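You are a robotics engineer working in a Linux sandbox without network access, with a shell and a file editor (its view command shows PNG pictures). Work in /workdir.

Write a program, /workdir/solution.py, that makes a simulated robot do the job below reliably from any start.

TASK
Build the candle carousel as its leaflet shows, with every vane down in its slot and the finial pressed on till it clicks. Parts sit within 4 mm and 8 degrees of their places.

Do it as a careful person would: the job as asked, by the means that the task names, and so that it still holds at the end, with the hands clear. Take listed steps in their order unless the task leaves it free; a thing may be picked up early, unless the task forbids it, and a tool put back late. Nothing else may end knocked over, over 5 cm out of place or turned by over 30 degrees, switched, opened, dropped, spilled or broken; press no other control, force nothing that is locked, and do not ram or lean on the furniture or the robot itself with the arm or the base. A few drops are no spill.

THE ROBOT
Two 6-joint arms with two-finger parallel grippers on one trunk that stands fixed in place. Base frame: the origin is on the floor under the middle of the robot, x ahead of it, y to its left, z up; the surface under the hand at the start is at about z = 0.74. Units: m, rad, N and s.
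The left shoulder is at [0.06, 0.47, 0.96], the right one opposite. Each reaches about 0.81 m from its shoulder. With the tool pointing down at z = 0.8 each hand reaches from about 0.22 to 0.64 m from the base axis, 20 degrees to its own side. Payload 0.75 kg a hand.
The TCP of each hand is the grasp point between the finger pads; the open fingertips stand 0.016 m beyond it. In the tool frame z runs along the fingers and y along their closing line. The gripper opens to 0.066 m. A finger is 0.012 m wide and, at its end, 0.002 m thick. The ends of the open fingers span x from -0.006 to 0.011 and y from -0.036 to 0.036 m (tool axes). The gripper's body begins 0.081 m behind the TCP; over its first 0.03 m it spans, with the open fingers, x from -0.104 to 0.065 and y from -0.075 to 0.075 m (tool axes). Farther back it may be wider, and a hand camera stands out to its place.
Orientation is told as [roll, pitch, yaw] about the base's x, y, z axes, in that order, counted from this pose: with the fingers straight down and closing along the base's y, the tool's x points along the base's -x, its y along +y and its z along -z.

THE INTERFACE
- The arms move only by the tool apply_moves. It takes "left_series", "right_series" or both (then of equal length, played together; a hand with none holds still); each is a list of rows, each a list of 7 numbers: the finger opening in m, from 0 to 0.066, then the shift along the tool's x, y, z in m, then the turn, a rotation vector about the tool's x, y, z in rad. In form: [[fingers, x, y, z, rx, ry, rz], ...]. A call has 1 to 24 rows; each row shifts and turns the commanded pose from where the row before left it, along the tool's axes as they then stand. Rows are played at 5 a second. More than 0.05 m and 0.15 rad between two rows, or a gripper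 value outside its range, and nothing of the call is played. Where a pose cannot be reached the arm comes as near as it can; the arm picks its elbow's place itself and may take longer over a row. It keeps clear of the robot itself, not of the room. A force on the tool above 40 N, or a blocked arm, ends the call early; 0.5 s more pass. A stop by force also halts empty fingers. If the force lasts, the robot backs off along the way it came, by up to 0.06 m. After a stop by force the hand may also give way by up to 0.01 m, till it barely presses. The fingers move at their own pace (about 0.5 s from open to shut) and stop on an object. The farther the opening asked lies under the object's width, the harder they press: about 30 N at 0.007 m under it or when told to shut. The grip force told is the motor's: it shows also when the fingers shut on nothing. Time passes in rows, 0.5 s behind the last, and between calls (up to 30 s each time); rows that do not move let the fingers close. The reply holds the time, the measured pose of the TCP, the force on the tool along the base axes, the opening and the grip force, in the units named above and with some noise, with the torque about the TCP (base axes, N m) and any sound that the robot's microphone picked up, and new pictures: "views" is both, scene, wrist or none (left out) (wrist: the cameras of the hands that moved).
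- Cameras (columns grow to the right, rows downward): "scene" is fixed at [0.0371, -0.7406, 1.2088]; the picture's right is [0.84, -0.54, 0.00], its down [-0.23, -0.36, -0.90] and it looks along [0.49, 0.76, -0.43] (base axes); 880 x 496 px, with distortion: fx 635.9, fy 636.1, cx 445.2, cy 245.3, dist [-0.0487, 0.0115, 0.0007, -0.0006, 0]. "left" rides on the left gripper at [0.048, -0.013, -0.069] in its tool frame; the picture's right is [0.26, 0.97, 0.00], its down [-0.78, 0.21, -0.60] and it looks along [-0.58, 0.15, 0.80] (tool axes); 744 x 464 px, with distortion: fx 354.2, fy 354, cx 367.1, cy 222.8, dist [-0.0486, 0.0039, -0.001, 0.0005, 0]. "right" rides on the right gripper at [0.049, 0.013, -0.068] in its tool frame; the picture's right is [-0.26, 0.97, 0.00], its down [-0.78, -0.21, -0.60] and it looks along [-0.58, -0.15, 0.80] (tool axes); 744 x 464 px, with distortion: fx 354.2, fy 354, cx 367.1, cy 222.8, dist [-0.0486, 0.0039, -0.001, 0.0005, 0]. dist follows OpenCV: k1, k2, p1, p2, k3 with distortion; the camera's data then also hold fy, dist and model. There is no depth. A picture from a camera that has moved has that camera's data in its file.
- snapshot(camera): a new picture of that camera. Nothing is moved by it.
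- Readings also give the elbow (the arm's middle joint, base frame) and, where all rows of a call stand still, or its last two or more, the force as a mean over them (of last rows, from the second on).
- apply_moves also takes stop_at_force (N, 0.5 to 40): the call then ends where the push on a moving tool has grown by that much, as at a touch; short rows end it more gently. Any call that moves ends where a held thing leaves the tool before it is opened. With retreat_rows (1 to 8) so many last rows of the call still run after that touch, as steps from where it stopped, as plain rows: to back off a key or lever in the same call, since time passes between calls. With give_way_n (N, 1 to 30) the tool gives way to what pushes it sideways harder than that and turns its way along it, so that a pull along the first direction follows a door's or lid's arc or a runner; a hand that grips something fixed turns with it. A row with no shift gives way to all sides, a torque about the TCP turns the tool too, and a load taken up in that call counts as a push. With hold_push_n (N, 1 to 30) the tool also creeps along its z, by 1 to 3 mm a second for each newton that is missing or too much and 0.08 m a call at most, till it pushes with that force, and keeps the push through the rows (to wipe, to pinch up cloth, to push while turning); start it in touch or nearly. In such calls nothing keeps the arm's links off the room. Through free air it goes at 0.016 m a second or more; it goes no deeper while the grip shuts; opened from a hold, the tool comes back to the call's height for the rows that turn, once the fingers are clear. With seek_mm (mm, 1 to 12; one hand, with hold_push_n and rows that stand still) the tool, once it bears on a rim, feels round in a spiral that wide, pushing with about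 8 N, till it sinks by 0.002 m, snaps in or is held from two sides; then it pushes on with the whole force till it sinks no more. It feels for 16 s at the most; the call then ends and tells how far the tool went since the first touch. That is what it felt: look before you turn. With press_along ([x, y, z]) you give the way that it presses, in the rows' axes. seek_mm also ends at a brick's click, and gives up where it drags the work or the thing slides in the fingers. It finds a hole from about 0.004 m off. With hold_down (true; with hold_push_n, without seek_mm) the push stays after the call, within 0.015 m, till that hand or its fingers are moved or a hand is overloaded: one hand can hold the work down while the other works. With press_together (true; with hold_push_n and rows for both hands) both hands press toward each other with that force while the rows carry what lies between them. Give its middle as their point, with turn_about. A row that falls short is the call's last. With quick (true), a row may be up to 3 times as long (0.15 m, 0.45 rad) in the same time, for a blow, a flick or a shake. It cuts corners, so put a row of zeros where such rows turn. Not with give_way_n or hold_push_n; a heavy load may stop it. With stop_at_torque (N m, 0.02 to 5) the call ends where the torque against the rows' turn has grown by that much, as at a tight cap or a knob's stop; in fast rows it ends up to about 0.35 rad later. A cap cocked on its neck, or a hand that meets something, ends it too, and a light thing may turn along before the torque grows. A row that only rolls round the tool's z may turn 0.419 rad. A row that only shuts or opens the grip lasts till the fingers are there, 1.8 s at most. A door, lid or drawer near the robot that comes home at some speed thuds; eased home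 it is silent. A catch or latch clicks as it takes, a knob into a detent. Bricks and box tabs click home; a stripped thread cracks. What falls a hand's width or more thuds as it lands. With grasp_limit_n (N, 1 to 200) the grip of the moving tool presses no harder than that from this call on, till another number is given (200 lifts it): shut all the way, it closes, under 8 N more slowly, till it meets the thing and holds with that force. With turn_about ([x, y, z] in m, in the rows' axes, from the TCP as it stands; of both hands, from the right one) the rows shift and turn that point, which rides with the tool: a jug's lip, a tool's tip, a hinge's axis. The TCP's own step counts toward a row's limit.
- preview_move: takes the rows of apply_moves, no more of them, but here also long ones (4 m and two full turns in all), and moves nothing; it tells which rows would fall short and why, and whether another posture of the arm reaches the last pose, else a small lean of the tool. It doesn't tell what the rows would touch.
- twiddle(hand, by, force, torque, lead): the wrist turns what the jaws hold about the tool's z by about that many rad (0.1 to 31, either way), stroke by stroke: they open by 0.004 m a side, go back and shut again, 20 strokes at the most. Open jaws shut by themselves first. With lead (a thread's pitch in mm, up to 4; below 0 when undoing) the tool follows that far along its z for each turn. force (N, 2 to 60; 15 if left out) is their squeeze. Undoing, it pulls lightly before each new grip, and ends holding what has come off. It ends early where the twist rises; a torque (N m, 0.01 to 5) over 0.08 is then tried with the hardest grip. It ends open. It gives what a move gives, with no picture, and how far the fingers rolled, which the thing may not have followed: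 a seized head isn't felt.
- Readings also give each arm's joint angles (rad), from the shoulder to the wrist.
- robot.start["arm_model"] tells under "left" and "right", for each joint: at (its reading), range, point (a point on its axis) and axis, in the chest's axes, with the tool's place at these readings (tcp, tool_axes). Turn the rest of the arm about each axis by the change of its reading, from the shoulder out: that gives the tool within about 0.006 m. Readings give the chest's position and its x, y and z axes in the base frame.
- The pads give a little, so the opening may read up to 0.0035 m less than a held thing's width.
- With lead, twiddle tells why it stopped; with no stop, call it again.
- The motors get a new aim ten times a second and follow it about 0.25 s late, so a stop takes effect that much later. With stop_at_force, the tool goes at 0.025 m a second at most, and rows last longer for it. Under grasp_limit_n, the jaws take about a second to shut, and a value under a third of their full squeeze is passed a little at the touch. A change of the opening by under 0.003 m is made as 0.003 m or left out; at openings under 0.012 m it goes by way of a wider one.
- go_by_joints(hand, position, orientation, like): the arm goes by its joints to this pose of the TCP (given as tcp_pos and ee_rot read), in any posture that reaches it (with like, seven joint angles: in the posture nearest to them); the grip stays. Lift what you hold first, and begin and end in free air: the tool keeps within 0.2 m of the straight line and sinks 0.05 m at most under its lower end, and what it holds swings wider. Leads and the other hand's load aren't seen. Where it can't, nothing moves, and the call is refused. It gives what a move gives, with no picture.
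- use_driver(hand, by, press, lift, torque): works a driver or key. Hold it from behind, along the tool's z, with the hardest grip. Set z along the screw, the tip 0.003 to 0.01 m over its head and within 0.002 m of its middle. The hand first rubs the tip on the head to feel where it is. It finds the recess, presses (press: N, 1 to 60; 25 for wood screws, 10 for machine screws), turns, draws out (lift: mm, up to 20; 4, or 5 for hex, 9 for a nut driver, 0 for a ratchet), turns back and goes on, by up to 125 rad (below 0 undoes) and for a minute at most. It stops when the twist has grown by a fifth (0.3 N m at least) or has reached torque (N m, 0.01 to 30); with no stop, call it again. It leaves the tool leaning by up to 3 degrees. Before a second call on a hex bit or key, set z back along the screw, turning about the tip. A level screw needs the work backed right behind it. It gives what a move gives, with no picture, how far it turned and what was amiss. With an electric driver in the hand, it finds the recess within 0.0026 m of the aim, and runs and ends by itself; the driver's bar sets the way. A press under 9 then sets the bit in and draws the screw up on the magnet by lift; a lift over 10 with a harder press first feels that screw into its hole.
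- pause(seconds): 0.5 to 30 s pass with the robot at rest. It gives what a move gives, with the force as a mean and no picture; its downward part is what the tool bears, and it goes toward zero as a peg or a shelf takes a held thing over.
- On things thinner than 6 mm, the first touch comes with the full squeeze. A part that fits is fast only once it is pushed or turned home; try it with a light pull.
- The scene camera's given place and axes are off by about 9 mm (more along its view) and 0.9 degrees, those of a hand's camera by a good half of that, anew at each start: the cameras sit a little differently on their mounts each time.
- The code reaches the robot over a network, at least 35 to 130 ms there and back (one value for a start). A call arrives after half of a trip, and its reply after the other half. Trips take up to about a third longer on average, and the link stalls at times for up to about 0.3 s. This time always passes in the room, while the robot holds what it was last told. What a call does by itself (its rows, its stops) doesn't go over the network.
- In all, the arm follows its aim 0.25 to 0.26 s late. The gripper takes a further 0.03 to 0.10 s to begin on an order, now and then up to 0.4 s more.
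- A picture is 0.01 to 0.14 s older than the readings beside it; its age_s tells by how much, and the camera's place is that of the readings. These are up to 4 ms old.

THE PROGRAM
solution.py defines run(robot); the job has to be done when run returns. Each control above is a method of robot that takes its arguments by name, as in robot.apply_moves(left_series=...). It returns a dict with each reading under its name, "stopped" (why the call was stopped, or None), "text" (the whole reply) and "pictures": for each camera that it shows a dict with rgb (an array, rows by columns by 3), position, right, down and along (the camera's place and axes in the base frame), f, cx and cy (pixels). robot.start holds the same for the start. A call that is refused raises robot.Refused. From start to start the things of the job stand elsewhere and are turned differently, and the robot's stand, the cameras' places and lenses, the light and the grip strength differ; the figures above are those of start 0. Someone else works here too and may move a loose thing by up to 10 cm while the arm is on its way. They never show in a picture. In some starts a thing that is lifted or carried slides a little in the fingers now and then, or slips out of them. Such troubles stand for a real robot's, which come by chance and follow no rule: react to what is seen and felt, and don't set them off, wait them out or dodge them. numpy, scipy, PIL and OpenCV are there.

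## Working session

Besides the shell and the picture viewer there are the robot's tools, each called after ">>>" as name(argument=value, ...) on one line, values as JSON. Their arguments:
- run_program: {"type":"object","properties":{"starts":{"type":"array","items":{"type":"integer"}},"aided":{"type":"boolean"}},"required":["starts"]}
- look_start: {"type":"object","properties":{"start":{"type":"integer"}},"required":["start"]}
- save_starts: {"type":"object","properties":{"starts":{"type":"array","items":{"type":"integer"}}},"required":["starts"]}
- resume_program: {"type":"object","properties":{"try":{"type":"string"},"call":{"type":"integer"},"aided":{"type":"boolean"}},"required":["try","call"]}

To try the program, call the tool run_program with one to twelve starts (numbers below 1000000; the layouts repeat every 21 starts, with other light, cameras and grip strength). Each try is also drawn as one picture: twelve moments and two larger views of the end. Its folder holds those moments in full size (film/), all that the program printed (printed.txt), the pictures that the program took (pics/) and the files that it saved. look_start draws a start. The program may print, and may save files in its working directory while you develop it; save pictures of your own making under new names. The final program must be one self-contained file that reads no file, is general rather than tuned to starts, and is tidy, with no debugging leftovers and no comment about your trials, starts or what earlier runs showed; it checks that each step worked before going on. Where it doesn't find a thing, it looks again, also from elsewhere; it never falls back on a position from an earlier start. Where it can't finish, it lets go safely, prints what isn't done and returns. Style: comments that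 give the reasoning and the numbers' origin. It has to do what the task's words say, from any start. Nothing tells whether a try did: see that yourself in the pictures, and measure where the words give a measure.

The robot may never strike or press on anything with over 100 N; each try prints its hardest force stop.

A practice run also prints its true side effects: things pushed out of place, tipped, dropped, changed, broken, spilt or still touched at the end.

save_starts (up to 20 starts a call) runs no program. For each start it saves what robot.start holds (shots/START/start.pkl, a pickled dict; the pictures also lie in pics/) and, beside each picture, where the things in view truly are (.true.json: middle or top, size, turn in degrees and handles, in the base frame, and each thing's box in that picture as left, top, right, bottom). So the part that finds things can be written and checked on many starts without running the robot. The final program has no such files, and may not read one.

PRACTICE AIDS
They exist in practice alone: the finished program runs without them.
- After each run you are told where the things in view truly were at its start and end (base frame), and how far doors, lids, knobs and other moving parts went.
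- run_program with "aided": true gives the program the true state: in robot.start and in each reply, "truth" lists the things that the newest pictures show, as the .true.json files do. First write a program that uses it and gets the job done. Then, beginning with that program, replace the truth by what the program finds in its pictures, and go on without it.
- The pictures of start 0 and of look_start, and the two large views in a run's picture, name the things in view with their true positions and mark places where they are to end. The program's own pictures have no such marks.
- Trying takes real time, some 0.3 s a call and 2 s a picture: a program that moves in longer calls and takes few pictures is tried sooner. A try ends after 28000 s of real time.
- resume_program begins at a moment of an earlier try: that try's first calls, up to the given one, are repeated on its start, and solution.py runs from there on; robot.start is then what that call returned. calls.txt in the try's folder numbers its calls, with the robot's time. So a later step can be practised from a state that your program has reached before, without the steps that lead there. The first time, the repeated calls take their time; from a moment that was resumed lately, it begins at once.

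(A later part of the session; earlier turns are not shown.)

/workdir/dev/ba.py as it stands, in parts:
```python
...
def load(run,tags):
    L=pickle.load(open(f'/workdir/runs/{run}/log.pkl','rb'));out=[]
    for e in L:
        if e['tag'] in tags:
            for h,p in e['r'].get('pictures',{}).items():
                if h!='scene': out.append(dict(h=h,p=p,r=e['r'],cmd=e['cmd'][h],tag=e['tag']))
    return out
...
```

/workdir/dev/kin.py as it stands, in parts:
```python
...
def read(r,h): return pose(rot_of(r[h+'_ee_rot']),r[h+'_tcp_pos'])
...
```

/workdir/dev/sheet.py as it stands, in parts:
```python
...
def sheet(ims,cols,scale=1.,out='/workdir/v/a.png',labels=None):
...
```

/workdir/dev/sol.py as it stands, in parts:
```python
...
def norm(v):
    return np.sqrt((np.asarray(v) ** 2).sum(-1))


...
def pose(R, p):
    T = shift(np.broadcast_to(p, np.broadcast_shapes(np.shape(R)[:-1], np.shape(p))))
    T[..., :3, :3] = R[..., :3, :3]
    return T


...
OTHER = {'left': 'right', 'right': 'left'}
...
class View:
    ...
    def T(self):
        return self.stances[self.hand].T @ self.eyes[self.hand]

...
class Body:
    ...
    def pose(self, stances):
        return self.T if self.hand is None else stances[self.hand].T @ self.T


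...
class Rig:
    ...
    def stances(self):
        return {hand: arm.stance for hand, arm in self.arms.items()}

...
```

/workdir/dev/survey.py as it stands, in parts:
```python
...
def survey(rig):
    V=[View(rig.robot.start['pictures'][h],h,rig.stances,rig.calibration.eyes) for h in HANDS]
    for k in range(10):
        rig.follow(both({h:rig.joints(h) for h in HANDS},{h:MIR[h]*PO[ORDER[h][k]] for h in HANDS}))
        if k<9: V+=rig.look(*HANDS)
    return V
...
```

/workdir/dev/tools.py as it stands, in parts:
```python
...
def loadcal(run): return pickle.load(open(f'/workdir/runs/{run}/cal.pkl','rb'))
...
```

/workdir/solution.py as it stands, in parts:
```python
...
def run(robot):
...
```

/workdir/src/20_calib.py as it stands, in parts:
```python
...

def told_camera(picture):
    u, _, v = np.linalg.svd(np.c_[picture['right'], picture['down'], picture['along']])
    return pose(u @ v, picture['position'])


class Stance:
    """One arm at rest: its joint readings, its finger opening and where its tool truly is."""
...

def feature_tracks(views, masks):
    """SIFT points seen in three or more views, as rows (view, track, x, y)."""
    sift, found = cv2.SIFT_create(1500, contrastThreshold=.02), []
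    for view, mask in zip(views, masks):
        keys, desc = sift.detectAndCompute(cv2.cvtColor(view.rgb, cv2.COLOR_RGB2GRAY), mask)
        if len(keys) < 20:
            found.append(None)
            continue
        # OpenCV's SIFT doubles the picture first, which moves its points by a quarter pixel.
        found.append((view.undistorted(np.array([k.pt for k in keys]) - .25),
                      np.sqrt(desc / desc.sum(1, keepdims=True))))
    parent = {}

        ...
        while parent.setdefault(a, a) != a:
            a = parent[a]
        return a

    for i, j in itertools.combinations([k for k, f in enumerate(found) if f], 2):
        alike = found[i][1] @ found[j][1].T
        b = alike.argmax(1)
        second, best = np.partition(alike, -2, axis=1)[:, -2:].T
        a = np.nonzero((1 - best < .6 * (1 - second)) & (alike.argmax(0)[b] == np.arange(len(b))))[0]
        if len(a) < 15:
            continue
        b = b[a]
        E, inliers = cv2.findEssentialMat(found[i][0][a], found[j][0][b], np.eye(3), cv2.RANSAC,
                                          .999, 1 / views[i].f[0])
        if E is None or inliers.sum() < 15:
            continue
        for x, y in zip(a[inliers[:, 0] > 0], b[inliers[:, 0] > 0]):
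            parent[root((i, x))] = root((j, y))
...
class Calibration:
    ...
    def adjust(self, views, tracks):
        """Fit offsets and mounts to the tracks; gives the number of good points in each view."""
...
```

```bash
cd /workdir && cat src/50_fit.py src/60_rig.py
```

```text
# ---------------------------------------------------------------------------------------------
# Fitting known shapes to the edges in pictures
# ---------------------------------------------------------------------------------------------

class Body:
    """A shape and its pose: in the room, or in the tool frame of the hand that holds it."""

    def __init__(self, shape, T, hand=None):
        self.shape, self.T, self.hand = shape, T, hand

    def pose(self, stances):
        return self.T if self.hand is None else stances[self.hand].T @ self.T


def sample(image, uv):
    """Bilinear values of an image at any array of pixel positions."""
    flat = uv.reshape(-1, 2).astype(np.float32)
    rows = np.concatenate([flat, np.zeros((-len(flat) % 1024 or 1024 * (not len(flat)), 2), np.float32)])
    values = cv2.remap(image, rows.reshape(-1, 1024, 2), None, cv2.INTER_LINEAR, borderMode=cv2.BORDER_REPLICATE)
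    return values.reshape((-1,) + image.shape[2:])[:len(flat)].reshape(uv.shape[:-1] + image.shape[2:])


def unhidden(P, eye, placed):
    """Which points the eye sees past the placed shapes, given as (shape, pose, margin)."""
    seen = np.ones(len(P), bool)
    if len(P):
        rays = P - eye
        towards = unit(rays.mean(0))
        cone, depth = angle_between(rays, towards).max(), norm(rays).max()
        for shape, T, margin in placed:
            middle = apply(T, shape.middle) - eye
            radius = shape.radius + max(margin, 0)
            if norm(middle) > radius and (norm(middle) - radius > depth or
                                          angle_between(middle, towards) > cone + np.arcsin(radius / norm(middle))):
                continue
            back = inv(T)
            seen[seen] = ~shape.hides(apply(back, P[seen]), apply(back, eye), margin)
    return seen


class Outline:
    """The edges of a placed shape that a view shows, as points with their normals in the picture."""

    def __init__(self, view, camera, shape, T, screens=(), spacing=3.):
        eye = camera[:3, 3]
        P, along, out, colour, border = shape.outline(apply(inv(T), eye))
        to_camera = inv(camera) @ T
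        C = apply(to_camera, P)
        uv = view.pixels(C)
        run = view.pixels(apply(to_camera, P + .1 * MM * along)) - uv
        normal = unit(run[:, ::-1] * [1, -1])
        normal *= np.sign(((view.pixels(apply(to_camera, P + .1 * MM * out)) - uv) * normal).sum(1) + 1e-12)[:, None]
        # Points lie about 1.5 mm apart on the shape; thin them out to the spacing in pixels.
        share = np.minimum(15 * norm(run) / spacing, 1) * view.contains(uv, 4) * (C[:, 2] > .01)
        keep = np.nonzero(np.diff(np.floor(np.cumsum(np.r_[.5, share]))) > 0)[0]
        keep = keep[unhidden(apply(T, P[keep]), eye, [(shape, T, -.12 * MM)])]
        self.in_picture = len(keep)
        keep = keep[unhidden(apply(T, P[keep]), eye, screens)]
        self.P, self.uv, self.normal = P[keep], uv[keep], normal[keep]
        self.colour, self.border = colour[keep].astype(int), border[keep]

    def search(self, view, reach):
        """The three most likely edges across each point, within so many pixels."""
        s = np.arange(-2 * reach - 2, 2 * reach + 3) / 2
        line = self.uv[:, None] + s[:, None] * self.normal[:, None]
        side = self.normal[:, None, ::-1] * [1, -1]
        profile = sum(sample(view.smooth, line + k * side) for k in (-1, 0, 1)) / 3
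        slope = norm(profile[:, 2:] - profile[:, :-2])
        before, peak, after = slope[:, :-2], slope[:, 1:-1], slope[:, 2:]
        weight = ((peak >= before) & (peak > after)) * np.maximum(peak - 2.5, 0) / (peak + 10)
        place = s[2:-2] + .25 * (after - before) / np.maximum(2 * peak - before - after, 1e-3)
        for colour in np.unique(self.colour):
            i = self.colour == colour
            inside = sample(view.likeness(colour), line[i, 2:-2] - 2 * self.normal[i, None])
            outside = sample(view.likeness(colour), line[i, 2:-2] + 2 * self.normal[i, None])
            weight[i] *= np.where(self.border[i, None], (.1 + .9 * inside) * (1 - .6 * outside),
                                  .05 + .45 * np.maximum(inside, outside))
        best = np.argsort(-weight, 1)[:, :3]
        self.offsets, self.weights = np.take_along_axis(place, best, 1), np.take_along_axis(weight, best, 1)


def fit(views, spreads, scenery=(), reach=6, anchor=None, fixed=()):
    """Move bodies onto their edges in the views.

    `spreads` tells for each body how far off it may be, along and about its own axes. Bodies in
    `fixed` only help to place the cameras, those in `scenery` only hide things. The arms are
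    allowed the calibration's rest, except for the stance `anchor`: the result then holds for
    that arm as it stands. Each body gets `match`, the share of its border found in the
    pictures, `points`, how many were looked for, and `covariance`."""
    bodies = list(spreads) + list(fixed)
    stances = list(dict.fromkeys(v.stances[h] for v in views for h in [v.hand] + [b.hand for b in bodies] if h))
    slot = {item: slice(6 * k, 6 * k + 6) for k, item in enumerate(bodies + stances)}
    pairs = list(itertools.product(views, bodies))
    rest = Calibration.REST * (1 if anchor is None else 1.5)
    # Blur and glare make a thing look a little fatter or thinner; that is one more unknown for each view.
    spread = np.concatenate([spreads.get(b, np.zeros(6)) for b in bodies]
                            + [rest * (s is not anchor) for s in stances] + [np.full(len(pairs), .25)]) + 1e-7
    x = np.zeros(len(spread))

    def poses():
        moves = twist(x[:6 * len(slot)].reshape(-1, 6))
        return {item: item.T @ move for item, move in zip(slot, moves)}

    def placed(view, body, T):
        if body.hand is None:
            return T.get(body, body.T)
        holder = view.stances[body.hand]
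        return T.get(holder, holder.T) @ T.get(body, body.T)

    rounds = [(reach, (reach / 1.5, reach / 2, reach / 3))] * (reach > 4) + [(4, (2.5, 1.8, 1.3)), (2, (1., .8, .7, .7))]
    for reach, widths in rounds:
        T, outlines = poses(), []
        for view, body in pairs:
            screens = view.grippers(body) + [(b.shape, placed(view, b, T), .4 * MM)
                                             for b in dict.fromkeys(bodies + list(scenery)) if b is not body]
            outline = Outline(view, T[view.stances[view.hand]] @ view.eyes[view.hand], body.shape,
                              placed(view, body, T), screens)
            outline.search(view, reach)
            outlines.append(outline)
        for width in widths:
            T, H, g = poses(), np.diag(spread ** -2), x / spread ** 2
            for k, ((view, body), outline) in enumerate(zip(pairs, outlines), 6 * len(slot)):
                if not len(outline.P):
                    continue
                own = view.stances[view.hand]
                camera, at = T[own] @ view.eyes[view.hand], placed(view, body, T)
                P = apply(at, outline.P)
                C = apply(inv(camera), P)
                moved = ((view.pixels(C) - outline.uv) * outline.normal).sum(1) + x[k] * outline.border
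                miss = moved[:, None] - outline.offsets
                likely = outline.weights * np.exp(-.5 * (miss / width) ** 2)
                outline.found = (outline.weights * (abs(miss) < 1.2)).max(1)
                share = likely / (likely.sum(1, keepdims=True) + .06)
                weight = share.sum(1)
                miss = (share * miss).sum(1) / np.maximum(weight, 1e-9)
                pull = np.stack([((view.pixels(C + 1e-6 * e) - view.pixels(C)) * outline.normal).sum(1)
                                 for e in np.eye(3)], 1) * 1e6 @ camera[:3, :3].T
                J = np.zeros((len(P), len(x)))
                J[:, k] = outline.border
                movers = [(body, at, 1), (own, T[own], -1)]
                if body.hand:
                    movers.append((view.stances[body.hand], T[view.stances[body.hand]], 1))
                for item, F, sign in movers:
                    J[:, slot[item]] += sign * np.c_[pull @ F[:3, :3], cross(P - F[:3, 3], pull) @ F[:3, :3]]
                weighted = J.T * weight / width ** 2
                H, g = H + weighted @ J, g + weighted @ miss
            x -= np.linalg.solve(H, g)
    T, covariance = poses(), np.linalg.inv(H)
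    for body in bodies:
        found = np.concatenate([[]] + [o.found[o.border] for (_, b), o in zip(pairs, outlines) if b is body and len(o.P)])
        body.points, body.match = len(found), np.minimum(found / .25, 1).sum() / max(len(found), 1)
        body.covariance = covariance[slot[body], slot[body]]
    for body in spreads:
        body.T = T[body]
    return T, outlines
# ---------------------------------------------------------------------------------------------
# Driving the soft arms
# ---------------------------------------------------------------------------------------------

OPEN = .066


def gravity_levers(hand, q):
    """Roughly the torque (kg m) with which the arm's own weight turns each joint."""
    frames = link_frames(hand, q)
    levers = np.zeros(6)
    for last, mass, place in ((1, .8, (.02, 0, .2)), (2, .8, (0, 0, .15)), (5, 1., (-.02, 0, .09))):
        centre = apply(frames[last], np.array(place))
        for j in range(last + 1):
            levers[j] -= mass * cross(frames[j][:3, JOINT_AXES[j]], centre - frames[j][:3, 3])[2]
    return levers


class Arm:
    """Book-keeping for one arm. Joint angles are as read; `aim` is what the motors were told.

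    Friction holds each joint until its aim is some way ahead of it. That lead is the sag under
    the arm's weight plus or minus the play; what is left over is learnt as the arm moves."""

    SAG = np.array([0, -.011, -.002, -.03, -.06, 0])
    PLAY = np.array([.004, .010, .007, .008, .005, .008])
    PLAY_BY_LOAD = np.array([0, .010, .002, 0, 0, 0])

    def __init__(self, hand, reply):
        self.hand, self.grip = hand, OPEN
        self.aim = inverse(hand, read_pose(reply, hand))
        self.learnt = {1: np.zeros(6), -1: np.zeros(6)}
        self.way = np.zeros(6)
        self.stance = None

    def lead(self, q, way):
        """How far ahead the aim must be to move each joint up (1), down (-1) or hold it (0)."""
        load = gravity_levers(self.hand, q)
        return (self.SAG * load + way * (self.PLAY + self.PLAY_BY_LOAD * abs(load))
                + (1 + way) / 2 * self.learnt[1] + (1 - way) / 2 * self.learnt[-1])

    def rows(self, aims):
        """The rows that lead from the present aim through the given ones."""
        rows = []
        for aim in aims:
            step = between(forward(self.hand, self.aim), forward(self.hand, aim))
            parts = int(max(norm(step[:3]) / .045, norm(step[3:]) / .135)) + 1
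            poses = forward(self.hand, np.linspace(self.aim, aim, parts + 1))
            rows += [[float(self.grip)] + step.tolist() for step in between(poses[:-1], poses[1:])]
            self.aim = np.array(aim)
        return rows


class Stopped(Exception):
    """A move ended early."""


class Rig:
    """Both arms and their cameras, in the calibrated frame."""

    def __init__(self, robot):
        self.robot, self.calibration = robot, Calibration()
        self.arms = {h: Arm(h, robot.start) for h in HANDS}
        self.note(robot.start)

    def note(self, reply):
        self.reply = reply
        for hand, arm in self.arms.items():
            q = inverse(hand, read_pose(reply, hand))
            arm.stance = Stance(hand, q, reply[hand + '_opening'], self.calibration.tool(hand, q))

    @property
    def stances(self):
        return {hand: arm.stance for hand, arm in self.arms.items()}

    def tool(self, hand):
        return self.arms[hand].stance.T

    def joints(self, hand):
        return self.arms[hand].stance.q + self.calibration.offsets[hand]

    def play(self, rows, **options):
        """Play rows for one hand or both; raises Stopped if they didn't run to their end."""
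        count = max(map(len, rows.values()))
        rows = {h: r + [[float(self.arms[h].grip)] + [0.] * 6] * (count - len(r)) for h, r in rows.items()}
        for k in range(0, count, 24):
            self.note(self.robot.apply_moves(**{h + '_series': r[k:k + 24] for h, r in rows.items()}, **options))
            if self.reply['stopped'] or 'out of reach' in self.reply['text']:
                # The robot then goes on from where it has got to.
                for hand in rows:
                    self.arms[hand].aim, self.arms[hand].way = self.arms[hand].stance.q, np.zeros(6)
                raise Stopped(self.reply['stopped'] or 'a pose was out of reach')

    def aims(self, hand, path):
        """Aims that make the joints run along a path of true joint angles."""
        arm = self.arms[hand]
        path = np.vstack([arm.stance.q, path - self.calibration.offsets[hand]])
        aims, turned_at = [], path[0].copy()
        for k in range(1, len(path)):
            # A joint is driven once it has a noticeable way to go, here or in the next row.
            ahead = path[min(k + 1, len(path) - 1)] - turned_at
            driven = abs(ahead) > .0008
            arm.way = np.where(driven, np.sign(ahead), arm.way)
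            turned_at = np.where(driven, path[k], turned_at)
            aims.append(path[k] + arm.lead(path[k], arm.way))
        return aims

    def follow(self, paths, **options):
        self.play({h: self.arms[h].rows(self.aims(h, path)) for h, path in paths.items()}, **options)

    def hold(self, hand):
        """Take the lead off the joints, or they would creep on."""
        arm = self.arms[hand]
        arm.way = np.zeros(6)
        self.play({hand: arm.rows([arm.stance.q + arm.lead(arm.stance.q, arm.way)])})

    def straight(self, hand, goal, step, start=None):
        """Joint angles along the straight line of the tool, in steps that shorten at its end."""
        start = self.tool(hand) if start is None else start
        way = between(start, goal)
        count = max(norm(way[:3]), .15 * norm(way[3:])) / step
        fractions = np.linspace(0, 1, int(1.5 * count) + 3)[1:]
        return inverse(hand, blend(start, goal, np.sin(fractions * np.pi / 2)))

    def settle(self, hand, goal, point=np.zeros(3), within=.3 * MM, tries=5, height=1.):
        """Correct the last millimetres till a point on the tool is at its place.

        Each correction drives only those joints that gain more than their own scatter costs.
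        Errors of height count by the factor `height`. Gives the error that is left."""
        arm = self.arms[hand]
        scale = np.array([1, 1, height, .03, .03, .03])
        for attempt in range(tries + 1):
            T, q = self.tool(hand), arm.stance.q
            error = scale * np.r_[apply(goal, point) - apply(T, point), rotvec(goal @ inv(T))]
            if norm(error) < within or attempt == tries:
                break
            J = scale[:, None] * jacobian(hand, self.joints(hand), apply(T, point))
            best = (np.inf,)
            for chosen in map(np.array, itertools.product((0, 1), repeat=6)):
                Jc = J * chosen
                step = np.linalg.solve(Jc.T @ Jc + 4e-5 * np.eye(6), Jc.T @ error)
                scatter = np.where(np.sign(step) == arm.way, .0003, .0007) + .2 * abs(step)
                cost = norm(error - J @ step) ** 2 + ((scatter * norm(Jc.T)) ** 2).sum()
                if chosen.any() and cost < best[0]:
                    best = cost, step
            step, before = best[1], arm.way
            arm.way = np.sign(step)
            lead = np.where((arm.way == before) & (before != 0), arm.aim - q, arm.lead(q, arm.way))
            self.play({hand: arm.rows([q + lead + part * step for part in (.5, 1)])})
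            for way in (1, -1):
                short = q + step - arm.stance.q
                arm.learnt[way] += (arm.way == way) * .3 * np.clip(arm.aim - arm.stance.q - arm.lead(q, arm.way), -.004, .004)
        return norm(error)

    def fingers(self, hand, opening):
        arm = self.arms[hand]
        arm.grip = float(np.clip(opening, 0, OPEN))
        self.play({hand: arm.rows([arm.aim] * 2)})
        return arm.stance.opening

    def look(self, *hands):
        self.note(self.robot.pause(seconds=.5))
        return [View(self.robot.snapshot(camera=h)['pictures'][h], h, self.stances, self.calibration.eyes)
                for h in hands]
```

```bash
cd /workdir && cat dev/tools.py dev/devrig.py dev/survey.py dev/fuse.py dev/servolog.py solution.py build.py py; ls runs runs/008_start0
```

```text
import sys,pickle;sys.path.insert(0,'/workdir/dev')
from sol import *
from sheet import sheet
np.set_printoptions(precision=2,suppress=True,linewidth=200)
def loadcal(run): return pickle.load(open(f'/workdir/runs/{run}/cal.pkl','rb'))
def rectify(v,o,ex,ey,xr,yr,s=8,gridmm=5,gain=1.):
    """picture on the plane o + x ex + y ey (mm), y up"""
    xs=np.arange(xr[0]*s,xr[1]*s)/s;ys=np.arange(yr[1]*s,yr[0]*s,-1)/s
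    P=o+xs[None,:,None]*MM*ex+ys[:,None,None]*MM*ey
    uv=v.project(P.reshape(-1,3)).reshape(len(ys),len(xs),2).astype(np.float32)
    im=cv2.remap(v.rgb,uv[...,0],uv[...,1],cv2.INTER_CUBIC)[...,::-1].copy()
    if gain!=1: im=np.clip(255*(im/255.)**(1/gain),0,255).astype(np.uint8)
    for x in range(int(np.ceil(xr[0]/gridmm))*gridmm,xr[1],gridmm):
        for y in range(int(np.ceil(yr[0]/gridmm))*gridmm,yr[1],gridmm):
            c=(int((x-xr[0])*s),int((yr[1]-y)*s));cv2.circle(im,c,2 if x%(2*gridmm)==0 and y%(2*gridmm)==0 else 1,(255,255,0) if x and y else (255,0,255),-1)
        if x%(2*gridmm)==0: cv2.putText(im,str(x),(int((x-xr[0])*s)-8,len(ys)-4),0,.4,(255,0,255),1)
    for y in range(int(np.ceil(yr[0]/gridmm))*gridmm,yr[1],gridmm):
        if y%(2*gridmm)==0: cv2.putText(im,str(y),(0,int((yr[1]-y)*s)+4),0,.4,(255,0,255),1)
    return im
def side(v,o,xr,yr,s=8,axis=EZ,**k):
    o=np.array(o,float);return rectify(v,o,unit(cross(o-v.T[:3,3],axis)),axis,xr,yr,s,**k)
def triang(vs,uvs):
    A=0;b=0
    for v,uv in zip(vs,uvs):
        d=v.rays([uv])[0];M=np.eye(3)-np.outer(d,d);A=A+M;b=b+M@v.T[:3,3]
    p=np.linalg.solve(A,b);return p,np.array([norm(v.project(p[None])[0]-uv) for v,uv in zip(vs,uvs)])
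def nocolour():
    View.smooth=property(lambda s:s.__dict__.setdefault('_s',None) if s.__dict__.get('_s') is not None else s.__dict__.__setitem__('_s',cv2.GaussianBlur(s.rgb.astype(np.float32),(0,0),.6)) or s._s)
    half=np.full((464,744),.6,np.float32);View.likeness=lambda s,c:half
    if not hasattr(View,'grippers'): View.grippers=lambda s,b:[]
def overlay(v,bodies,T={},scale=3,box=None,pad=10,gain=1.,screens=True,maxw=None):
    st=v.stances[v.hand];cam=T.get(st,st.T)@v.eyes[v.hand];O=[]
    pl=lambda b:(T.get(v.stances[b.hand],v.stances[b.hand].T) if b.hand else np.eye(4))@b.T
    for b in bodies: O.append(Outline(v,cam,b.shape,pl(b),(v.grippers(b)+[(o.shape,pl(o),0) for o in bodies if o is not b])*screens))
    uv=np.vstack([o.uv for o in O])
    if box is None:
        if not len(uv): return np.zeros((10,10,3),np.uint8)
        box=np.r_[np.maximum(uv.min(0)-pad,0),np.minimum(uv.max(0)+pad,v.size)].astype(int)
    if maxw: scale=min(scale,maxw/max(box[2]-box[0],box[3]-box[1]))
    im=cv2.resize(v.rgb[box[1]:box[3],box[0]:box[2],::-1],None,fx=scale,fy=scale,interpolation=cv2.INTER_CUBIC)
    if gain!=1: im=np.clip(255*(im/255.)**(1/gain),0,255).astype(np.uint8)
    for o in O:
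        for p,b in zip(o.uv,o.border): cv2.circle(im,tuple((((p-box[:2]+.5)*scale-.5)*16).astype(int)),12,(255,0,255) if b else (255,255,0),-1,cv2.LINE_AA,4)
    return im
def shapefit(make,params,free,sets,rounds=3,sig=None,reach=5,verbose=True):
    """sets: list of (views, [bodies], spread). make(params)->Shape"""
    p=dict(params)
    for it in range(rounds):
        sh=make(p);data=[]
        for views,bodies,spread in sets:
            for b in bodies:b.shape=sh
            T,O=fit(views,{b:spread for b in bodies},reach=reach if it==0 else 4)
            for (v,b),o in zip(itertools.product(views,bodies),O):
                if len(o.P)<5: continue
                o.search(v,3);k=(o.weights*np.exp(-.5*(o.offsets/1.5)**2)).argmax(1);i=np.arange(len(k));w=o.weights[i,k];ok=w>.08
                st=v.stances[v.hand];cam=T[st]@v.eyes[v.hand];at=(T[v.stances[b.hand]] if b.hand else np.eye(4))@b.T
                data.append((v,b,cam,at,o.P[ok],o.normal[ok],(o.uv+o.offsets[i,k,None]*o.normal)[ok],w[ok],o.border[ok]))
        def res(sh):
            out=[]
            for v,b,cam,at,P,n,uv,w,bd in data:
                Q,al,ou,_,_=sh.outline(apply(inv(at),cam[:3,3]));M=inv(cam)@at
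                j=cKDTree(Q).query(P)[1];q=Q[j]+al[j]*((P-Q[j])*al[j]).sum(1,keepdims=True)
                out.append(((v.pixels(apply(M,q))-uv)*n).sum(1))
            return np.concatenate(out)
        r=res(sh);J=[]
        for k in free:
            J.append((res(make({**p,k:p[k]+.05}))-res(make({**p,k:p[k]-.05})))/.1)
        J=np.clip(np.array(J).T,-30,30);B=list(dict.fromkeys(d[1] for d in data));S=list(dict.fromkeys(id(d[0]) for d in data));extra=np.zeros((len(r),6*len(B)+7*len(S)));i0=0
        for v,b,cam,at,P,n,uv,w,bd in data:
            f=lambda A,C:(v.pixels(apply(inv(cam@C)@at@A,P))*n).sum(1);I=np.eye(4);s=slice(i0,i0+len(P));i0+=len(P)
            for a in range(6):
                e=twist(np.eye(6)[a]*1e-6);extra[s,6*B.index(b)+a]=(f(e,I)-f(I,I))*1e6;extra[s,6*len(B)+7*S.index(id(v))+a]=(f(I,e)-f(I,I))*1e6
            extra[s,6*len(B)+7*S.index(id(v))+6]=bd
        spr={b:sp for _,bs,sp in sets for b in bs}
        sd=np.concatenate([[(sig or {}).get(k,1.5) for k in free]]+[spr[b]+1e-7 for b in B]+[np.r_[Calibration.REST,.1]]*len(S));A=np.c_[J,extra];x=np.zeros(len(sd));w0=np.concatenate([d[7] for d in data])
        for _ in range(8):
            w=w0/(.5**2+(r+A@x)**2)*2;H=(A.T*w)@A+np.diag(sd**-2.);x=-np.linalg.solve(H,(A.T*w)@r)
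        for k,d in zip(free,x): p[k]+=d
        for k,b in enumerate(B): b.T=b.T@twist(x[len(free)+6*k:][:6])
        e=np.sqrt(np.diag(np.linalg.inv(H)))
    sh=make(p)
    for _,bs,_ in sets:
        for b in bs:b.shape=sh
    if verbose: print('med px %.2f'%np.median(abs(r+A@x)),' '.join('%s=%.2f(%.2f)'%(k,p[k],s) for k,s in zip(free,e)))
    return p
UP=np.array([5*MM,5*MM,3*MM,.01,.01,.1]);ANY=np.array([5*MM]*3+[.2]*3)
def near(V,p,d=.3):
    return [v for v in V if norm(v.T[:3,3]-p)<d and v.contains(v.project(np.array([p])),20)[0]]
from tools import *
import time
class Rec:
    """robot proxy that keeps a light log"""
    def __init__(s,robot): s._r=robot;s.start=robot.start;s.Refused=robot.Refused;s.log=[];s.n=0
    def __getattr__(s,k):
        def f(**kw):
            r=getattr(s._r,k)(**kw);s.n+=1;s.log.append((k,kw,{a:b for a,b in r.items() if a!='pictures' and a not in r.get('pictures',{})}));return r
        return f
def truth_of(r):
    tr=r.get('truth');return tr['things'] if isinstance(tr,dict) else tr
def jpath(a,b,h,step=.03):
    n=int(max(abs(b-a).sum()/(4*step),norm(forward(h,a)[:3,3]-forward(h,b)[:3,3])/step)*1.4)+3
    return a+(b-a)*(.5-.5*np.cos(np.linspace(0,np.pi,n+1)[1:,None]))
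from devrig import *
PO=dict(A=[-0.92,-0.05,1.85,0.46,1.55,1.01],B=[0.3,0.11,1.84,-0.74,1.56,0.5],C=[-0.29,0.12,1.67,0.13,1.08,2.19],D=[-0.8,0.51,1.21,0.7,1.21,2.07],E=[-0.78,0.35,1.3,-0.08,1.36,2.62],
 F=[-0.41,0.5,1.01,-0.18,1.57,2.26],G=[-0.9,0.13,1.66,0.05,0.87,-1.07],H=[-0.81,-0.45,2.4,0.64,0.59,-2.2],I=[0.09,0.13,1.82,-0.76,1.06,-1.62],Z=[0.,-.35,1.75,0,1.3,0])
PO={k:np.array(v)-[0,.04,0,0,0,0] for k,v in PO.items()}
ORDER={'left':'ABCFDEIHGZ','right':'AGDHICEFBZ'};MIR={'left':np.ones(6),'right':np.array([-1,1,1,-1,1,-1])}
def both(a,b):
    P={h:jpath(a[h],b[h],h,.04) for h in HANDS};n=max(map(len,P.values()))
    return {h:a[h]+(b[h]-a[h])*(.5-.5*np.cos(np.linspace(0,np.pi,n+1)[1:,None])) for h in HANDS}
def survey(rig):
    V=[View(rig.robot.start['pictures'][h],h,rig.stances,rig.calibration.eyes) for h in HANDS]
    for k in range(10):
        rig.follow(both({h:rig.joints(h) for h in HANDS},{h:MIR[h]*PO[ORDER[h][k]] for h in HANDS}))
        if k<9: V+=rig.look(*HANDS)
    return V
if __name__=='__main__':
    a={'left':np.array([-.9,.278,1.433,0,1.445,-.9]),'right':np.array([.749,.295,1.408,0,1.45,.745])}
    G=np.vstack([PALM.skin[::5,:3],[[0,.035,.016],[0,-.035,.016]]])
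    for k in range(10):
        b={h:MIR[h]*PO[ORDER[h][k]] for h in HANDS};P=both(a,b);X={h:apply(forward(h,P[h]),G) for h in HANDS};a=b
        print(k,len(P['left']),[X[h][...,2].min().round(3) for h in HANDS],[X[h][...,0].max().round(3) for h in HANDS],round(min(cKDTree(l).query(r)[0].min() for l,r in zip(X['left'],X['right'])),3))
    print(forward('left',np.array(PO['Z']))[:3,3])
from servolog import *
def fuse(h,qi,qj):
    T=forward(h,qi);J=jacobian(h,qj);F=forward(h,qj);e=np.r_[T[:3,3]-F[:3,3],rotvec(T@inv(F))];W=1/np.array([.1e-3]*3+[1.2e-3]*3)**2
    return qj+np.linalg.solve(J.T*W@J+np.eye(6)/.0005**2,J.T*W@e),e
if __name__=='__main__':
  E=[];R=[]
  for s in range(12):
    for h,S in series(s).items():
        Q=[]
        for x in S: q,e=fuse(h,x[3],x[4]);Q.append(q);E.append(e)
        A=[];y=[];jj=[]
        for k in range(1,len(S)):
            if S[k][1]==0: continue
            dq=Q[k]-Q[k-1];ld=S[k][2]-Q[k];g=gravity_levers(h,Q[k]);T=forward(h,Q[k]);Ji=np.linalg.inv(jacobian(h,Q[k]))
            G=Ji@np.block([[np.eye(3),-np.cross(np.eye(3),T[:3,3]-[.35,0,1])],[np.zeros((3,3)),np.eye(3)]])
            for j in range(6):
                if abs(dq[j])>.004 and S[k][1]<10 and Q[k][4]>.3:
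                    row=np.zeros(30);row[:6]=G[j];w=np.sign(dq[j]);row[6+4*j:10+4*j]=[g[j],w,w*abs(g[j])*(j==1),0];A.append(row);y.append(ld[j]);jj.append(j)
        A=np.array(A);y=np.array(y);jj=np.array(jj);x=np.linalg.solve(A.T@A+.02*np.eye(30),A.T@y);r=y-A@x
        R.append(np.r_[x[:6],x[6::4],x[7::4],x[12],[r[jj==j].std() for j in range(6)]]*1e3)
  print('fk(joints) vs pose',np.std(E,0)*1e3,np.mean(E,0)*1e3)
  R=np.array(R);print('D(6) sag(6) play(6) byload res(6)');print(R[:6]);print(R.mean(0));print(R.std(0))
from tools import *
np.set_printoptions(precision=1,suppress=True,linewidth=200,formatter={'float':lambda x:'%6.1f'%x})
def series(s):
    log,out,l=pickle.load(open(f'runs/008_start{s}/servo.pkl','rb'));cal,V,tr=pickle.load(open(f'runs/008_start{s}/survey.pkl','rb'))
    cmd={h:forward(h,V[0].stances[h].q) for h in HANDS};S={h:[] for h in HANDS}
    for k,kw,r in log:
        for h in HANDS:
            rows=kw.get(h+'_series',[])
            for row in rows: cmd[h]=cmd[h]@twist(row[1:])
            if h+'_ee_rot' in r and (rows or k=='pause'):
                qj=np.delete(np.array(r[h+'_joint angles']),2)*([-1,1,1,-1,1,-1] if h=='left' else 1)
                S[h].append((r['t'],len(rows),inverse(h,cmd[h]),inverse(h,read_pose(r,h)),qj,r[h+'_ft_force']))
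    return S
if __name__=='__main__':
  S=series(3)['left'];i=[k for k,x in enumerate(S) if x[1]==0][9]
  for a,b in zip(S[i-5:i+26],S[i-4:i+27]): print('%5.1f %2d'%(b[0],b[1]),'dA',(b[2]-a[2])*1e3,'dq',(b[3]-a[3])*1e3,'lead',(b[2]-b[3])*1e3)
  print(np.std([x[3]-x[4] for x in S],0)*1e3,np.mean([x[3]-x[4] for x in S],0)*1e3)
import os;os.environ['OMP_NUM_THREADS']=os.environ['OPENBLAS_NUM_THREADS']='1'
import sys;sys.path.insert(0,'/workdir/dev')
from survey import *
import resource
def run(robot):
    R=Rec(robot);rig=Rig(R);t0=time.time();V=survey(rig);t1=time.time()
    pickle.dump((rig.calibration,V,truth_of(robot.start)),open('survey.pkl','wb'))
    rng=np.random.default_rng(int(abs(robot.start['left_tcp_pos'][0])*1e4));out=[]
    for h,s in (('left',1),('right',-1)):
        for k in range(4):
            while True:
                p=np.array([rng.uniform(.35,.55),s*rng.uniform(-.05,.2),rng.uniform(1.0,1.03)])
                T=shift(p)@tool_turn(heading(p-SHOULDER[h])+rng.uniform(-.7,.7),rng.uniform(.2,.8),0);U=shift([0,0,.04])@T;q=inverse(h,U)
                if q[2]>.55 and q[4]>.3 and inverse(h,T)[4]>.3:break
            rig.follow({h:jpath(rig.joints(h),q,h)});n=R.n
            A=shift([0,0,.012])@T;rig.follow({h:rig.straight(h,A,.008)});e0=between(A,rig.tool(h));rig.settle(h,A,within=.6*MM,tries=2);rig.hold(h);S=rig.tool(h)
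            rig.note(R.pause(seconds=3));dr=norm(between(S,rig.tool(h))[:3])
            A=shift([.001,-.001,.004])@T;rig.follow({h:rig.straight(h,A,.003)});e1=(rig.tool(h)-A)[:3,3];n=R.n
            rig.settle(h,A,height=.3);e2=(rig.tool(h)-A)[:3,3];n=R.n-n;A=shift([0,0,-.005])@A
            rig.follow({h:rig.straight(h,A,.002)});e3=(rig.tool(h)-A)[:3,3];A=shift([0,0,-.01])@A
            rig.follow({h:rig.straight(h,A,.003)});e4=(rig.tool(h)-A)[:3,3]
            out.append(np.r_[e0[:3],dr,e1,n*MM,e2,e3,e4]*1e3)
        rig.follow({h:jpath(rig.joints(h),MIR[h]*PO['Z'],h)})
    pickle.dump((R.log,np.array(out),{h:rig.arms[h].learnt for h in HANDS}),open('servo.pkl','wb'))
    print('wall',round(t1-t0),round(time.time()-t1),'MB',resource.getrusage(0).ru_maxrss//1024)
"""Concatenate src/*.py into dev/sol.py (and into solution.py with the argument 'final')."""
import glob,sys
s='\n\n'.join(open(f).read().rstrip('\n')+'\n' for f in sorted(glob.glob('/workdir/src/*.py')))
open('/workdir/dev/sol.py','w').write(s)
if 'final' in sys.argv: open('/workdir/solution.py','w').write(s)
#!/bin/sh
cd /workdir; python build.py; rm -f v/a.png v/b.png
OMP_NUM_THREADS=1 OPENBLAS_NUM_THREADS=1 PYTHONPATH=$PYTHONPATH:/workdir/dev exec python "$@"
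runs:
003_start0
004_start0
004_start1
004_start2
004_start3
005_start2
006_start2
006_start7
006_start9
007_start10
007_start2
008_start0
008_start1
008_start10
008_start11
008_start2
008_start3
008_start4
008_start5
008_start6
008_start7
008_start8
008_start9

runs/008_start0:
calls.txt
film
film.png
pics
printed.txt
servo.pkl
solution.py
survey.pkl
```

View /workdir/start0/pics/000_scene.png

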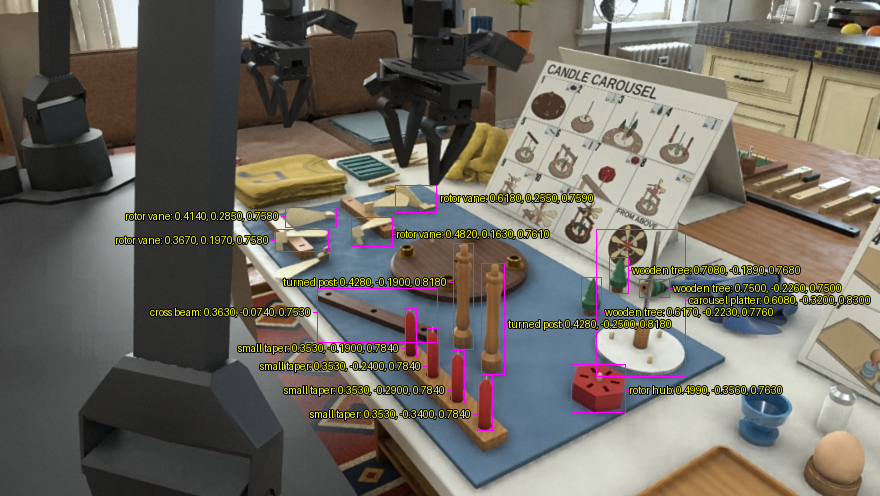

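```bash
cd /workdir && python - <<'E'
import re
s=open('src/20_calib.py').read()
s=s.replace('''def told_camera(picture):
    u, _, v = np.linalg.svd(np.c_[picture['right'], picture['down'], picture['along']])
    return pose(u @ v, picture['position'])


''','')
s=s.replace('def feature_tracks(views, masks):','def feature_tracks(views):')
s=s.replace('''    for view, mask in zip(views, masks):
        keys, desc = sift.detectAndCompute(cv2.cvtColor(view.rgb, cv2.COLOR_RGB2GRAY), mask)''','''    for view in views:
        keys, desc = sift.detectAndCompute(cv2.cvtColor(view.rgb, cv2.COLOR_RGB2GRAY), None)''')
s=s.replace('''        a = np.nonzero((1 - best < .6 * (1 - second)) & (alike.argmax(0)[b] == np.arange(len(b))))[0]
''','''        # What keeps its place in the picture is the camera's own gripper.
        moved = norm(found[i][0] - found[j][0][b]) > 3 / views[i].f[0]
        a = np.nonzero((1 - best < .6 * (1 - second)) & (alike.argmax(0)[b] == np.arange(len(b))) & moved)[0]
''')
open('src/20_calib.py','w').write(s)
E
cat > dev/calall.py <<'E'
from tools import *
import time
for s in map(int,sys.argv[1:]):
    cal,V,tr=pickle.load(open(f'runs/008_start{s}/survey.pkl','rb'))
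    t=time.time();tk=feature_tracks(V);t1=time.time();g=cal.adjust(V,tk)
    for v in V:
        o=v.stances[OTHER[v.hand]]
    print(s,'t %.1f %.1f'%(t1-t,time.time()-t1),'good',g.astype(int).min(),int(np.median(g)),len(cal.cloud),'sd',(cal.sd[:24]*1e3).round(1)[[0,1,2,3,4,6,7,8]],'rest',(cal.x[24:].reshape(-1,6).std(0)*1e3).round(2),flush=True)
    pickle.dump((cal,V,tr),open(f'runs/008_start{s}/cal.pkl','wb'))
E
(./py dev/calall.py 0 1 2 3 4 5 & sleep 1; ./py dev/calall.py 6 7 8 9 10 11; wait); cat dev/sheet.py
```

```text
0 t 20.7 0.2 good 11 72 373 sd [0.9 1.4 1.5 0.5 0.7 0.6 0.2 0.4] rest [0.11 0.09 0.1  0.54 0.48 0.58]
6 t 21.9 0.2 good 8 107 565 sd [0.8 1.3 1.5 0.5 0.8 0.6 0.2 0.4] rest [0.18 0.16 0.14 0.7  1.26 0.98]
1 t 21.6 0.3 good 6 81 613 sd [0.9 1.3 1.5 0.5 0.7 0.7 0.2 0.4] rest [0.08 0.1  0.17 0.45 0.5  0.56]
7 t 23.6 0.2 good 7 103 480 sd [0.9 1.4 1.5 0.5 0.7 0.7 0.2 0.4] rest [0.2  0.13 0.13 0.57 0.86 0.74]
2 t 22.7 0.2 good 4 104 617 sd [0.8 1.3 1.4 0.5 0.8 0.6 0.2 0.4] rest [0.12 0.14 0.18 0.44 0.52 0.61]
8 t 22.2 0.2 good 13 126 543 sd [0.9 1.2 1.4 0.5 0.7 0.7 0.2 0.4] rest [0.12 0.11 0.16 0.72 0.77 0.97]
3 t 23.0 0.2 good 15 97 509 sd [0.9 1.3 1.5 0.5 0.8 0.7 0.2 0.4] rest [0.13 0.11 0.15 0.41 0.56 0.99]
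9 t 22.1 0.2 good 13 90 486 sd [0.9 1.4 1.5 0.5 0.8 0.7 0.2 0.4] rest [0.21 0.13 0.15 0.53 0.91 0.78]
4 t 19.5 0.2 good 6 91 528 sd [0.8 1.3 1.5 0.5 0.7 0.7 0.2 0.4] rest [0.2  0.19 0.17 0.58 1.13 0.96]
10 t 24.3 0.2 good 2 98 585 sd [0.8 1.3 1.5 0.5 0.8 0.6 0.2 0.4] rest [0.14 0.1  0.16 0.55 0.74 0.81]
5 t 23.1 0.2 good 8 62 456 sd [0.9 1.3 1.5 0.5 0.8 0.6 0.2 0.4] rest [0.16 0.2  0.14 0.61 0.69 0.79]
11 t 23.4 0.2 good 9 113 533 sd [0.8 1.2 1.3 0.5 0.7 0.7 0.2 0.4] rest [0.13 0.08 0.13 0.6  0.7  0.76]
import sys,cv2,numpy as np
def sheet(ims,cols,scale=1.,out='/workdir/v/a.png',labels=None):
    ims=[cv2.imread(i) if isinstance(i,str) else i for i in ims]
    ims=[cv2.resize(i,None,fx=scale,fy=scale,interpolation=cv2.INTER_AREA if scale<1 else cv2.INTER_CUBIC) for i in ims]
    H=max(i.shape[0] for i in ims);W=max(i.shape[1] for i in ims);rows=-(-len(ims)//cols)
    m=np.zeros((rows*H,cols*W,3),np.uint8)
    for k,i in enumerate(ims):
        y,x=k//cols*H,k%cols*W;m[y:y+i.shape[0],x:x+i.shape[1]]=i
        if labels: cv2.putText(m,str(labels[k]),(x+4,y+16),0,.55,(0,255,255),1,cv2.LINE_AA)
    cv2.imwrite(out,m)
if __name__=='__main__':
    f=sys.argv[3:];sheet(f,int(sys.argv[1]),float(sys.argv[2]),labels=[x.split('/')[-1][:-4] for x in f])
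```

```bash
cd /workdir && cat > /tmp/a.py <<'E'
from tools import *
cal,V,tr=loadcal('008_start3')
sheet([v.rgb[...,::-1] for v in V],4,.55,labels=[f'{i}{v.hand[0]}' for i,v in enumerate(V)])
import cProfile
cProfile.run('feature_tracks(V)',sort='tottime')
E
./py /tmp/a.py | head -14
```

```text
         56633 function calls in 23.066 seconds

   Ordered by: internal time

   ncalls  tottime  percall  cumtime  percall filename:lineno(function)
      187   18.873    0.101   18.873    0.101 {findEssentialMat}
       20    2.141    0.107    2.141    0.107 {method 'detectAndCompute' of 'cv2.Feature2D' objects}
        1    0.763    0.763   23.066   23.066 sol.py:237(feature_tracks)
      380    0.649    0.002    0.649    0.002 {method 'argmax' of 'numpy.ndarray' objects}
      190    0.471    0.002    0.471    0.002 {method 'partition' of 'numpy.ndarray' objects}
      190    0.113    0.001    0.113    0.001 {method 'copy' of 'numpy.ndarray' objects}
      397    0.014    0.000    0.014    0.000 {method 'reduce' of 'numpy.ufunc' objects}
    29696    0.009    0.000    0.009    0.000 {method 'setdefault' of 'dict' objects}
    13461    0.005    0.000    0.014    0.000 sol.py:250(root)
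```

View /workdir/v/a.png

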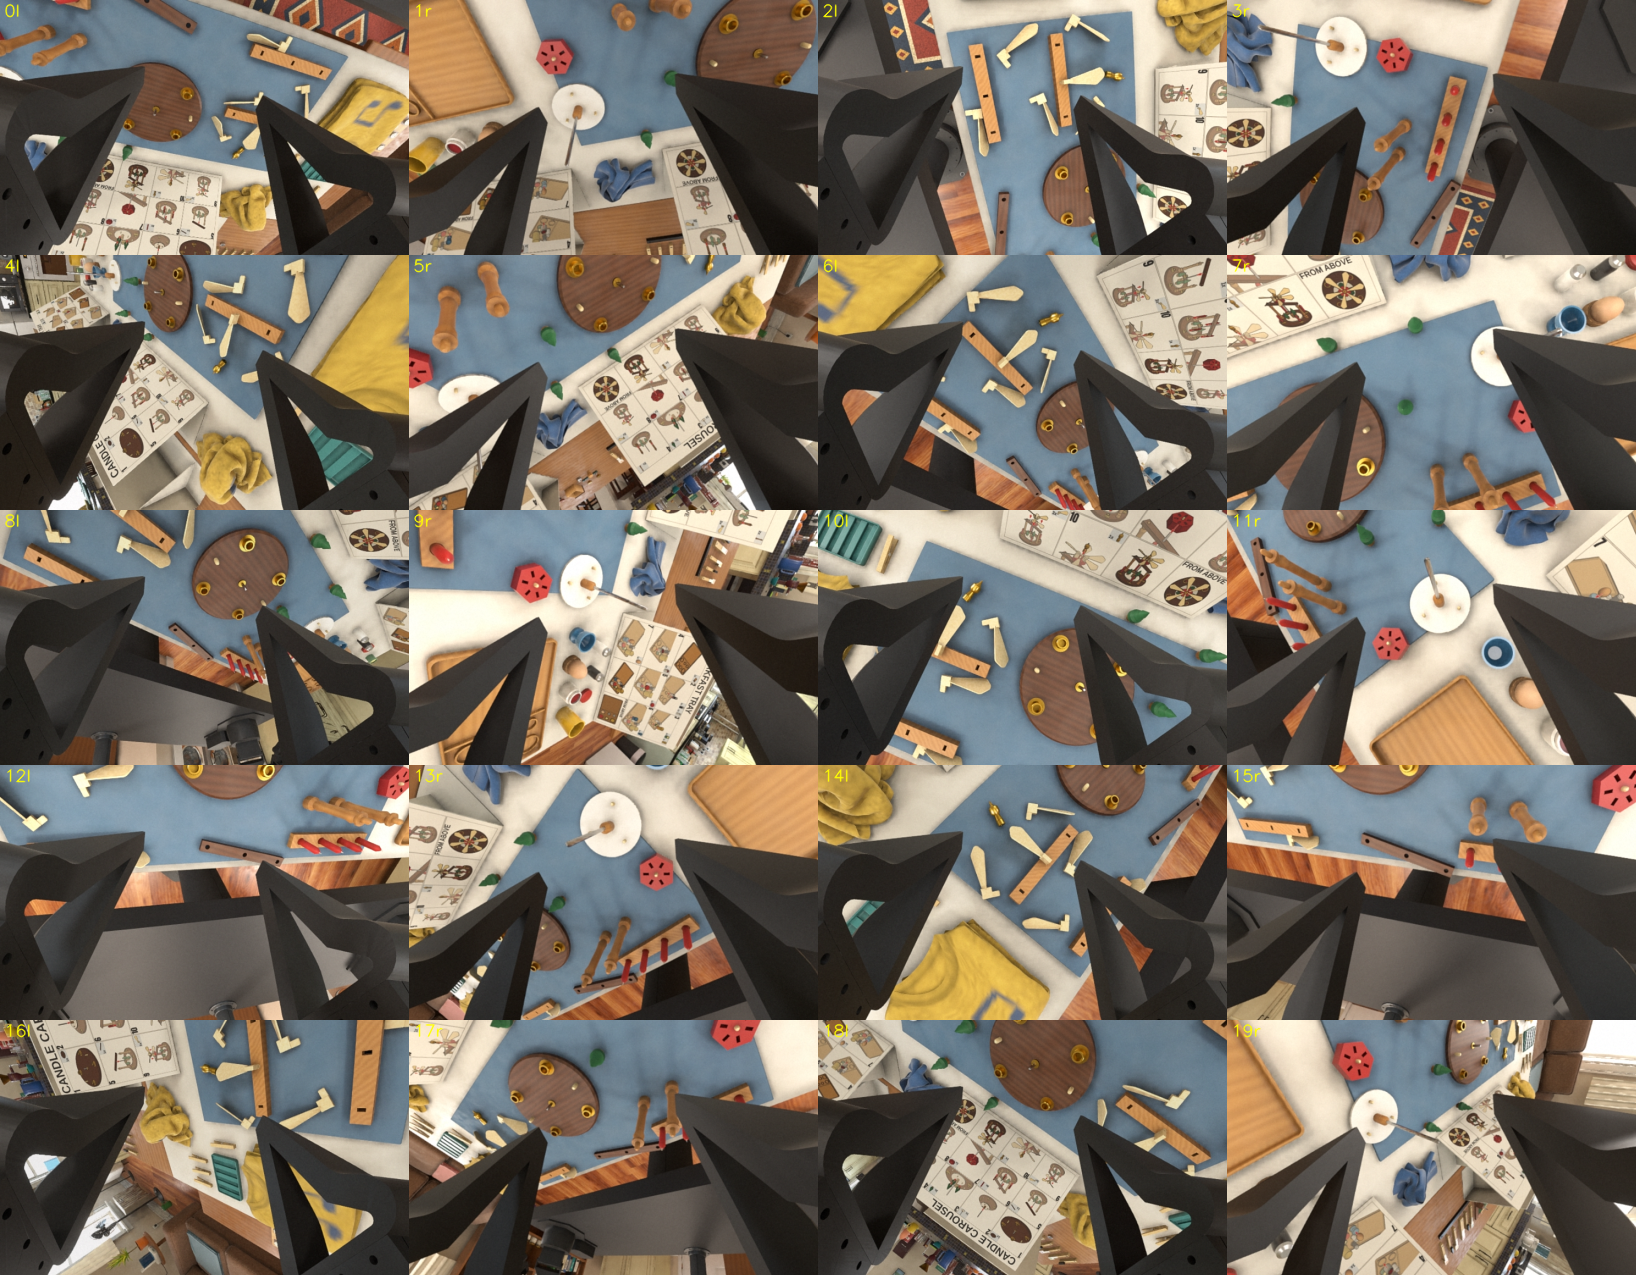

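```bash
cd /workdir && cat > /tmp/a.py <<'E'
from tools import *
cal,V,tr=loadcal('008_start3')
for t in tr[:16:2]: print({k:v for k,v in t.items() if 'box' not in k})
import time,sol
f=cv2.findEssentialMat
for name,g in dict(it60=lambda a,b,K,m,p,t:f(a,b,K,m,p,t,60),usac=lambda a,b,K,m,p,t:f(a,b,K,cv2.USAC_FAST,.99,t,200),usacd=lambda a,b,K,m,p,t:f(a*354,b*354,np.diag([354,354,1.]),cv2.USAC_DEFAULT,.99,1.,200)).items():
    cv2.findEssentialMat=g
    c,W,_=pickle.load(open('runs/008_start3/survey.pkl','rb'));t=time.time();tk=feature_tracks(W);t=time.time()-t;n=c.adjust(W,tk)
    print(name,round(t,1),len(tk),n.sum(),n.min(),len(c.cloud),max(norm(a.T[:3,3]-b.T[:3,3]) for a,b in zip(V,W))*1e3)
E
./py /tmp/a.py
```

```text
{'name': 'carousel platter', 'centre': [0.534, -0.314, 0.83], 'size': [0.108, 0.108, 0.165], 'yaw': 93.0, 'tilt': 0, 'foot_top_z': [0.748, 0.913]}
{'name': 'wooden tree', 'centre': [0.631, -0.185, 0.776], 'size': [0.026, 0.026, 0.056], 'yaw': 155.0, 'tilt': 0, 'foot_top_z': [0.748, 0.804]}
{'name': 'turned post', 'centre': [0.378, -0.14, 0.818], 'size': [0.024, 0.024, 0.14], 'yaw': -90.0, 'tilt': 0, 'foot_top_z': [0.748, 0.888]}
{'name': 'cross beam', 'centre': [0.276, -0.021, 0.753], 'size': [0.19, 0.022, 0.01], 'yaw': 76.0, 'tilt': 0, 'foot_top_z': [0.748, 0.758]}
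{'name': 'small taper', 'centre': [0.303, -0.19, 0.784], 'size': [0.013, 0.013, 0.072], 'yaw': -90.0, 'tilt': 0, 'foot_top_z': [0.748, 0.82]}
{'name': 'small taper', 'centre': [0.303, -0.29, 0.784], 'size': [0.013, 0.013, 0.072], 'yaw': -90.0, 'tilt': 0, 'foot_top_z': [0.748, 0.82]}
{'name': 'rotor vane', 'centre': [0.275, 0.213, 0.759], 'size': [0.092, 0.033, 0.035], 'yaw': -94.0, 'tilt': 90, 'foot_top_z': [0.735, 0.784]}
{'name': 'rotor vane', 'centre': [0.383, 0.36, 0.758], 'size': [0.092, 0.033, 0.035], 'yaw': 31.0, 'tilt': 83, 'foot_top_z': [0.734, 0.783]}
it60 5.8 2207 2013.0 9.0 494 0.7462242580980678
usac 5.6 2303 2083.0 17.0 513 0.37608816532250966
usacd 5.2 2308 2089.0 17.0 515 0.3699503405907975
```

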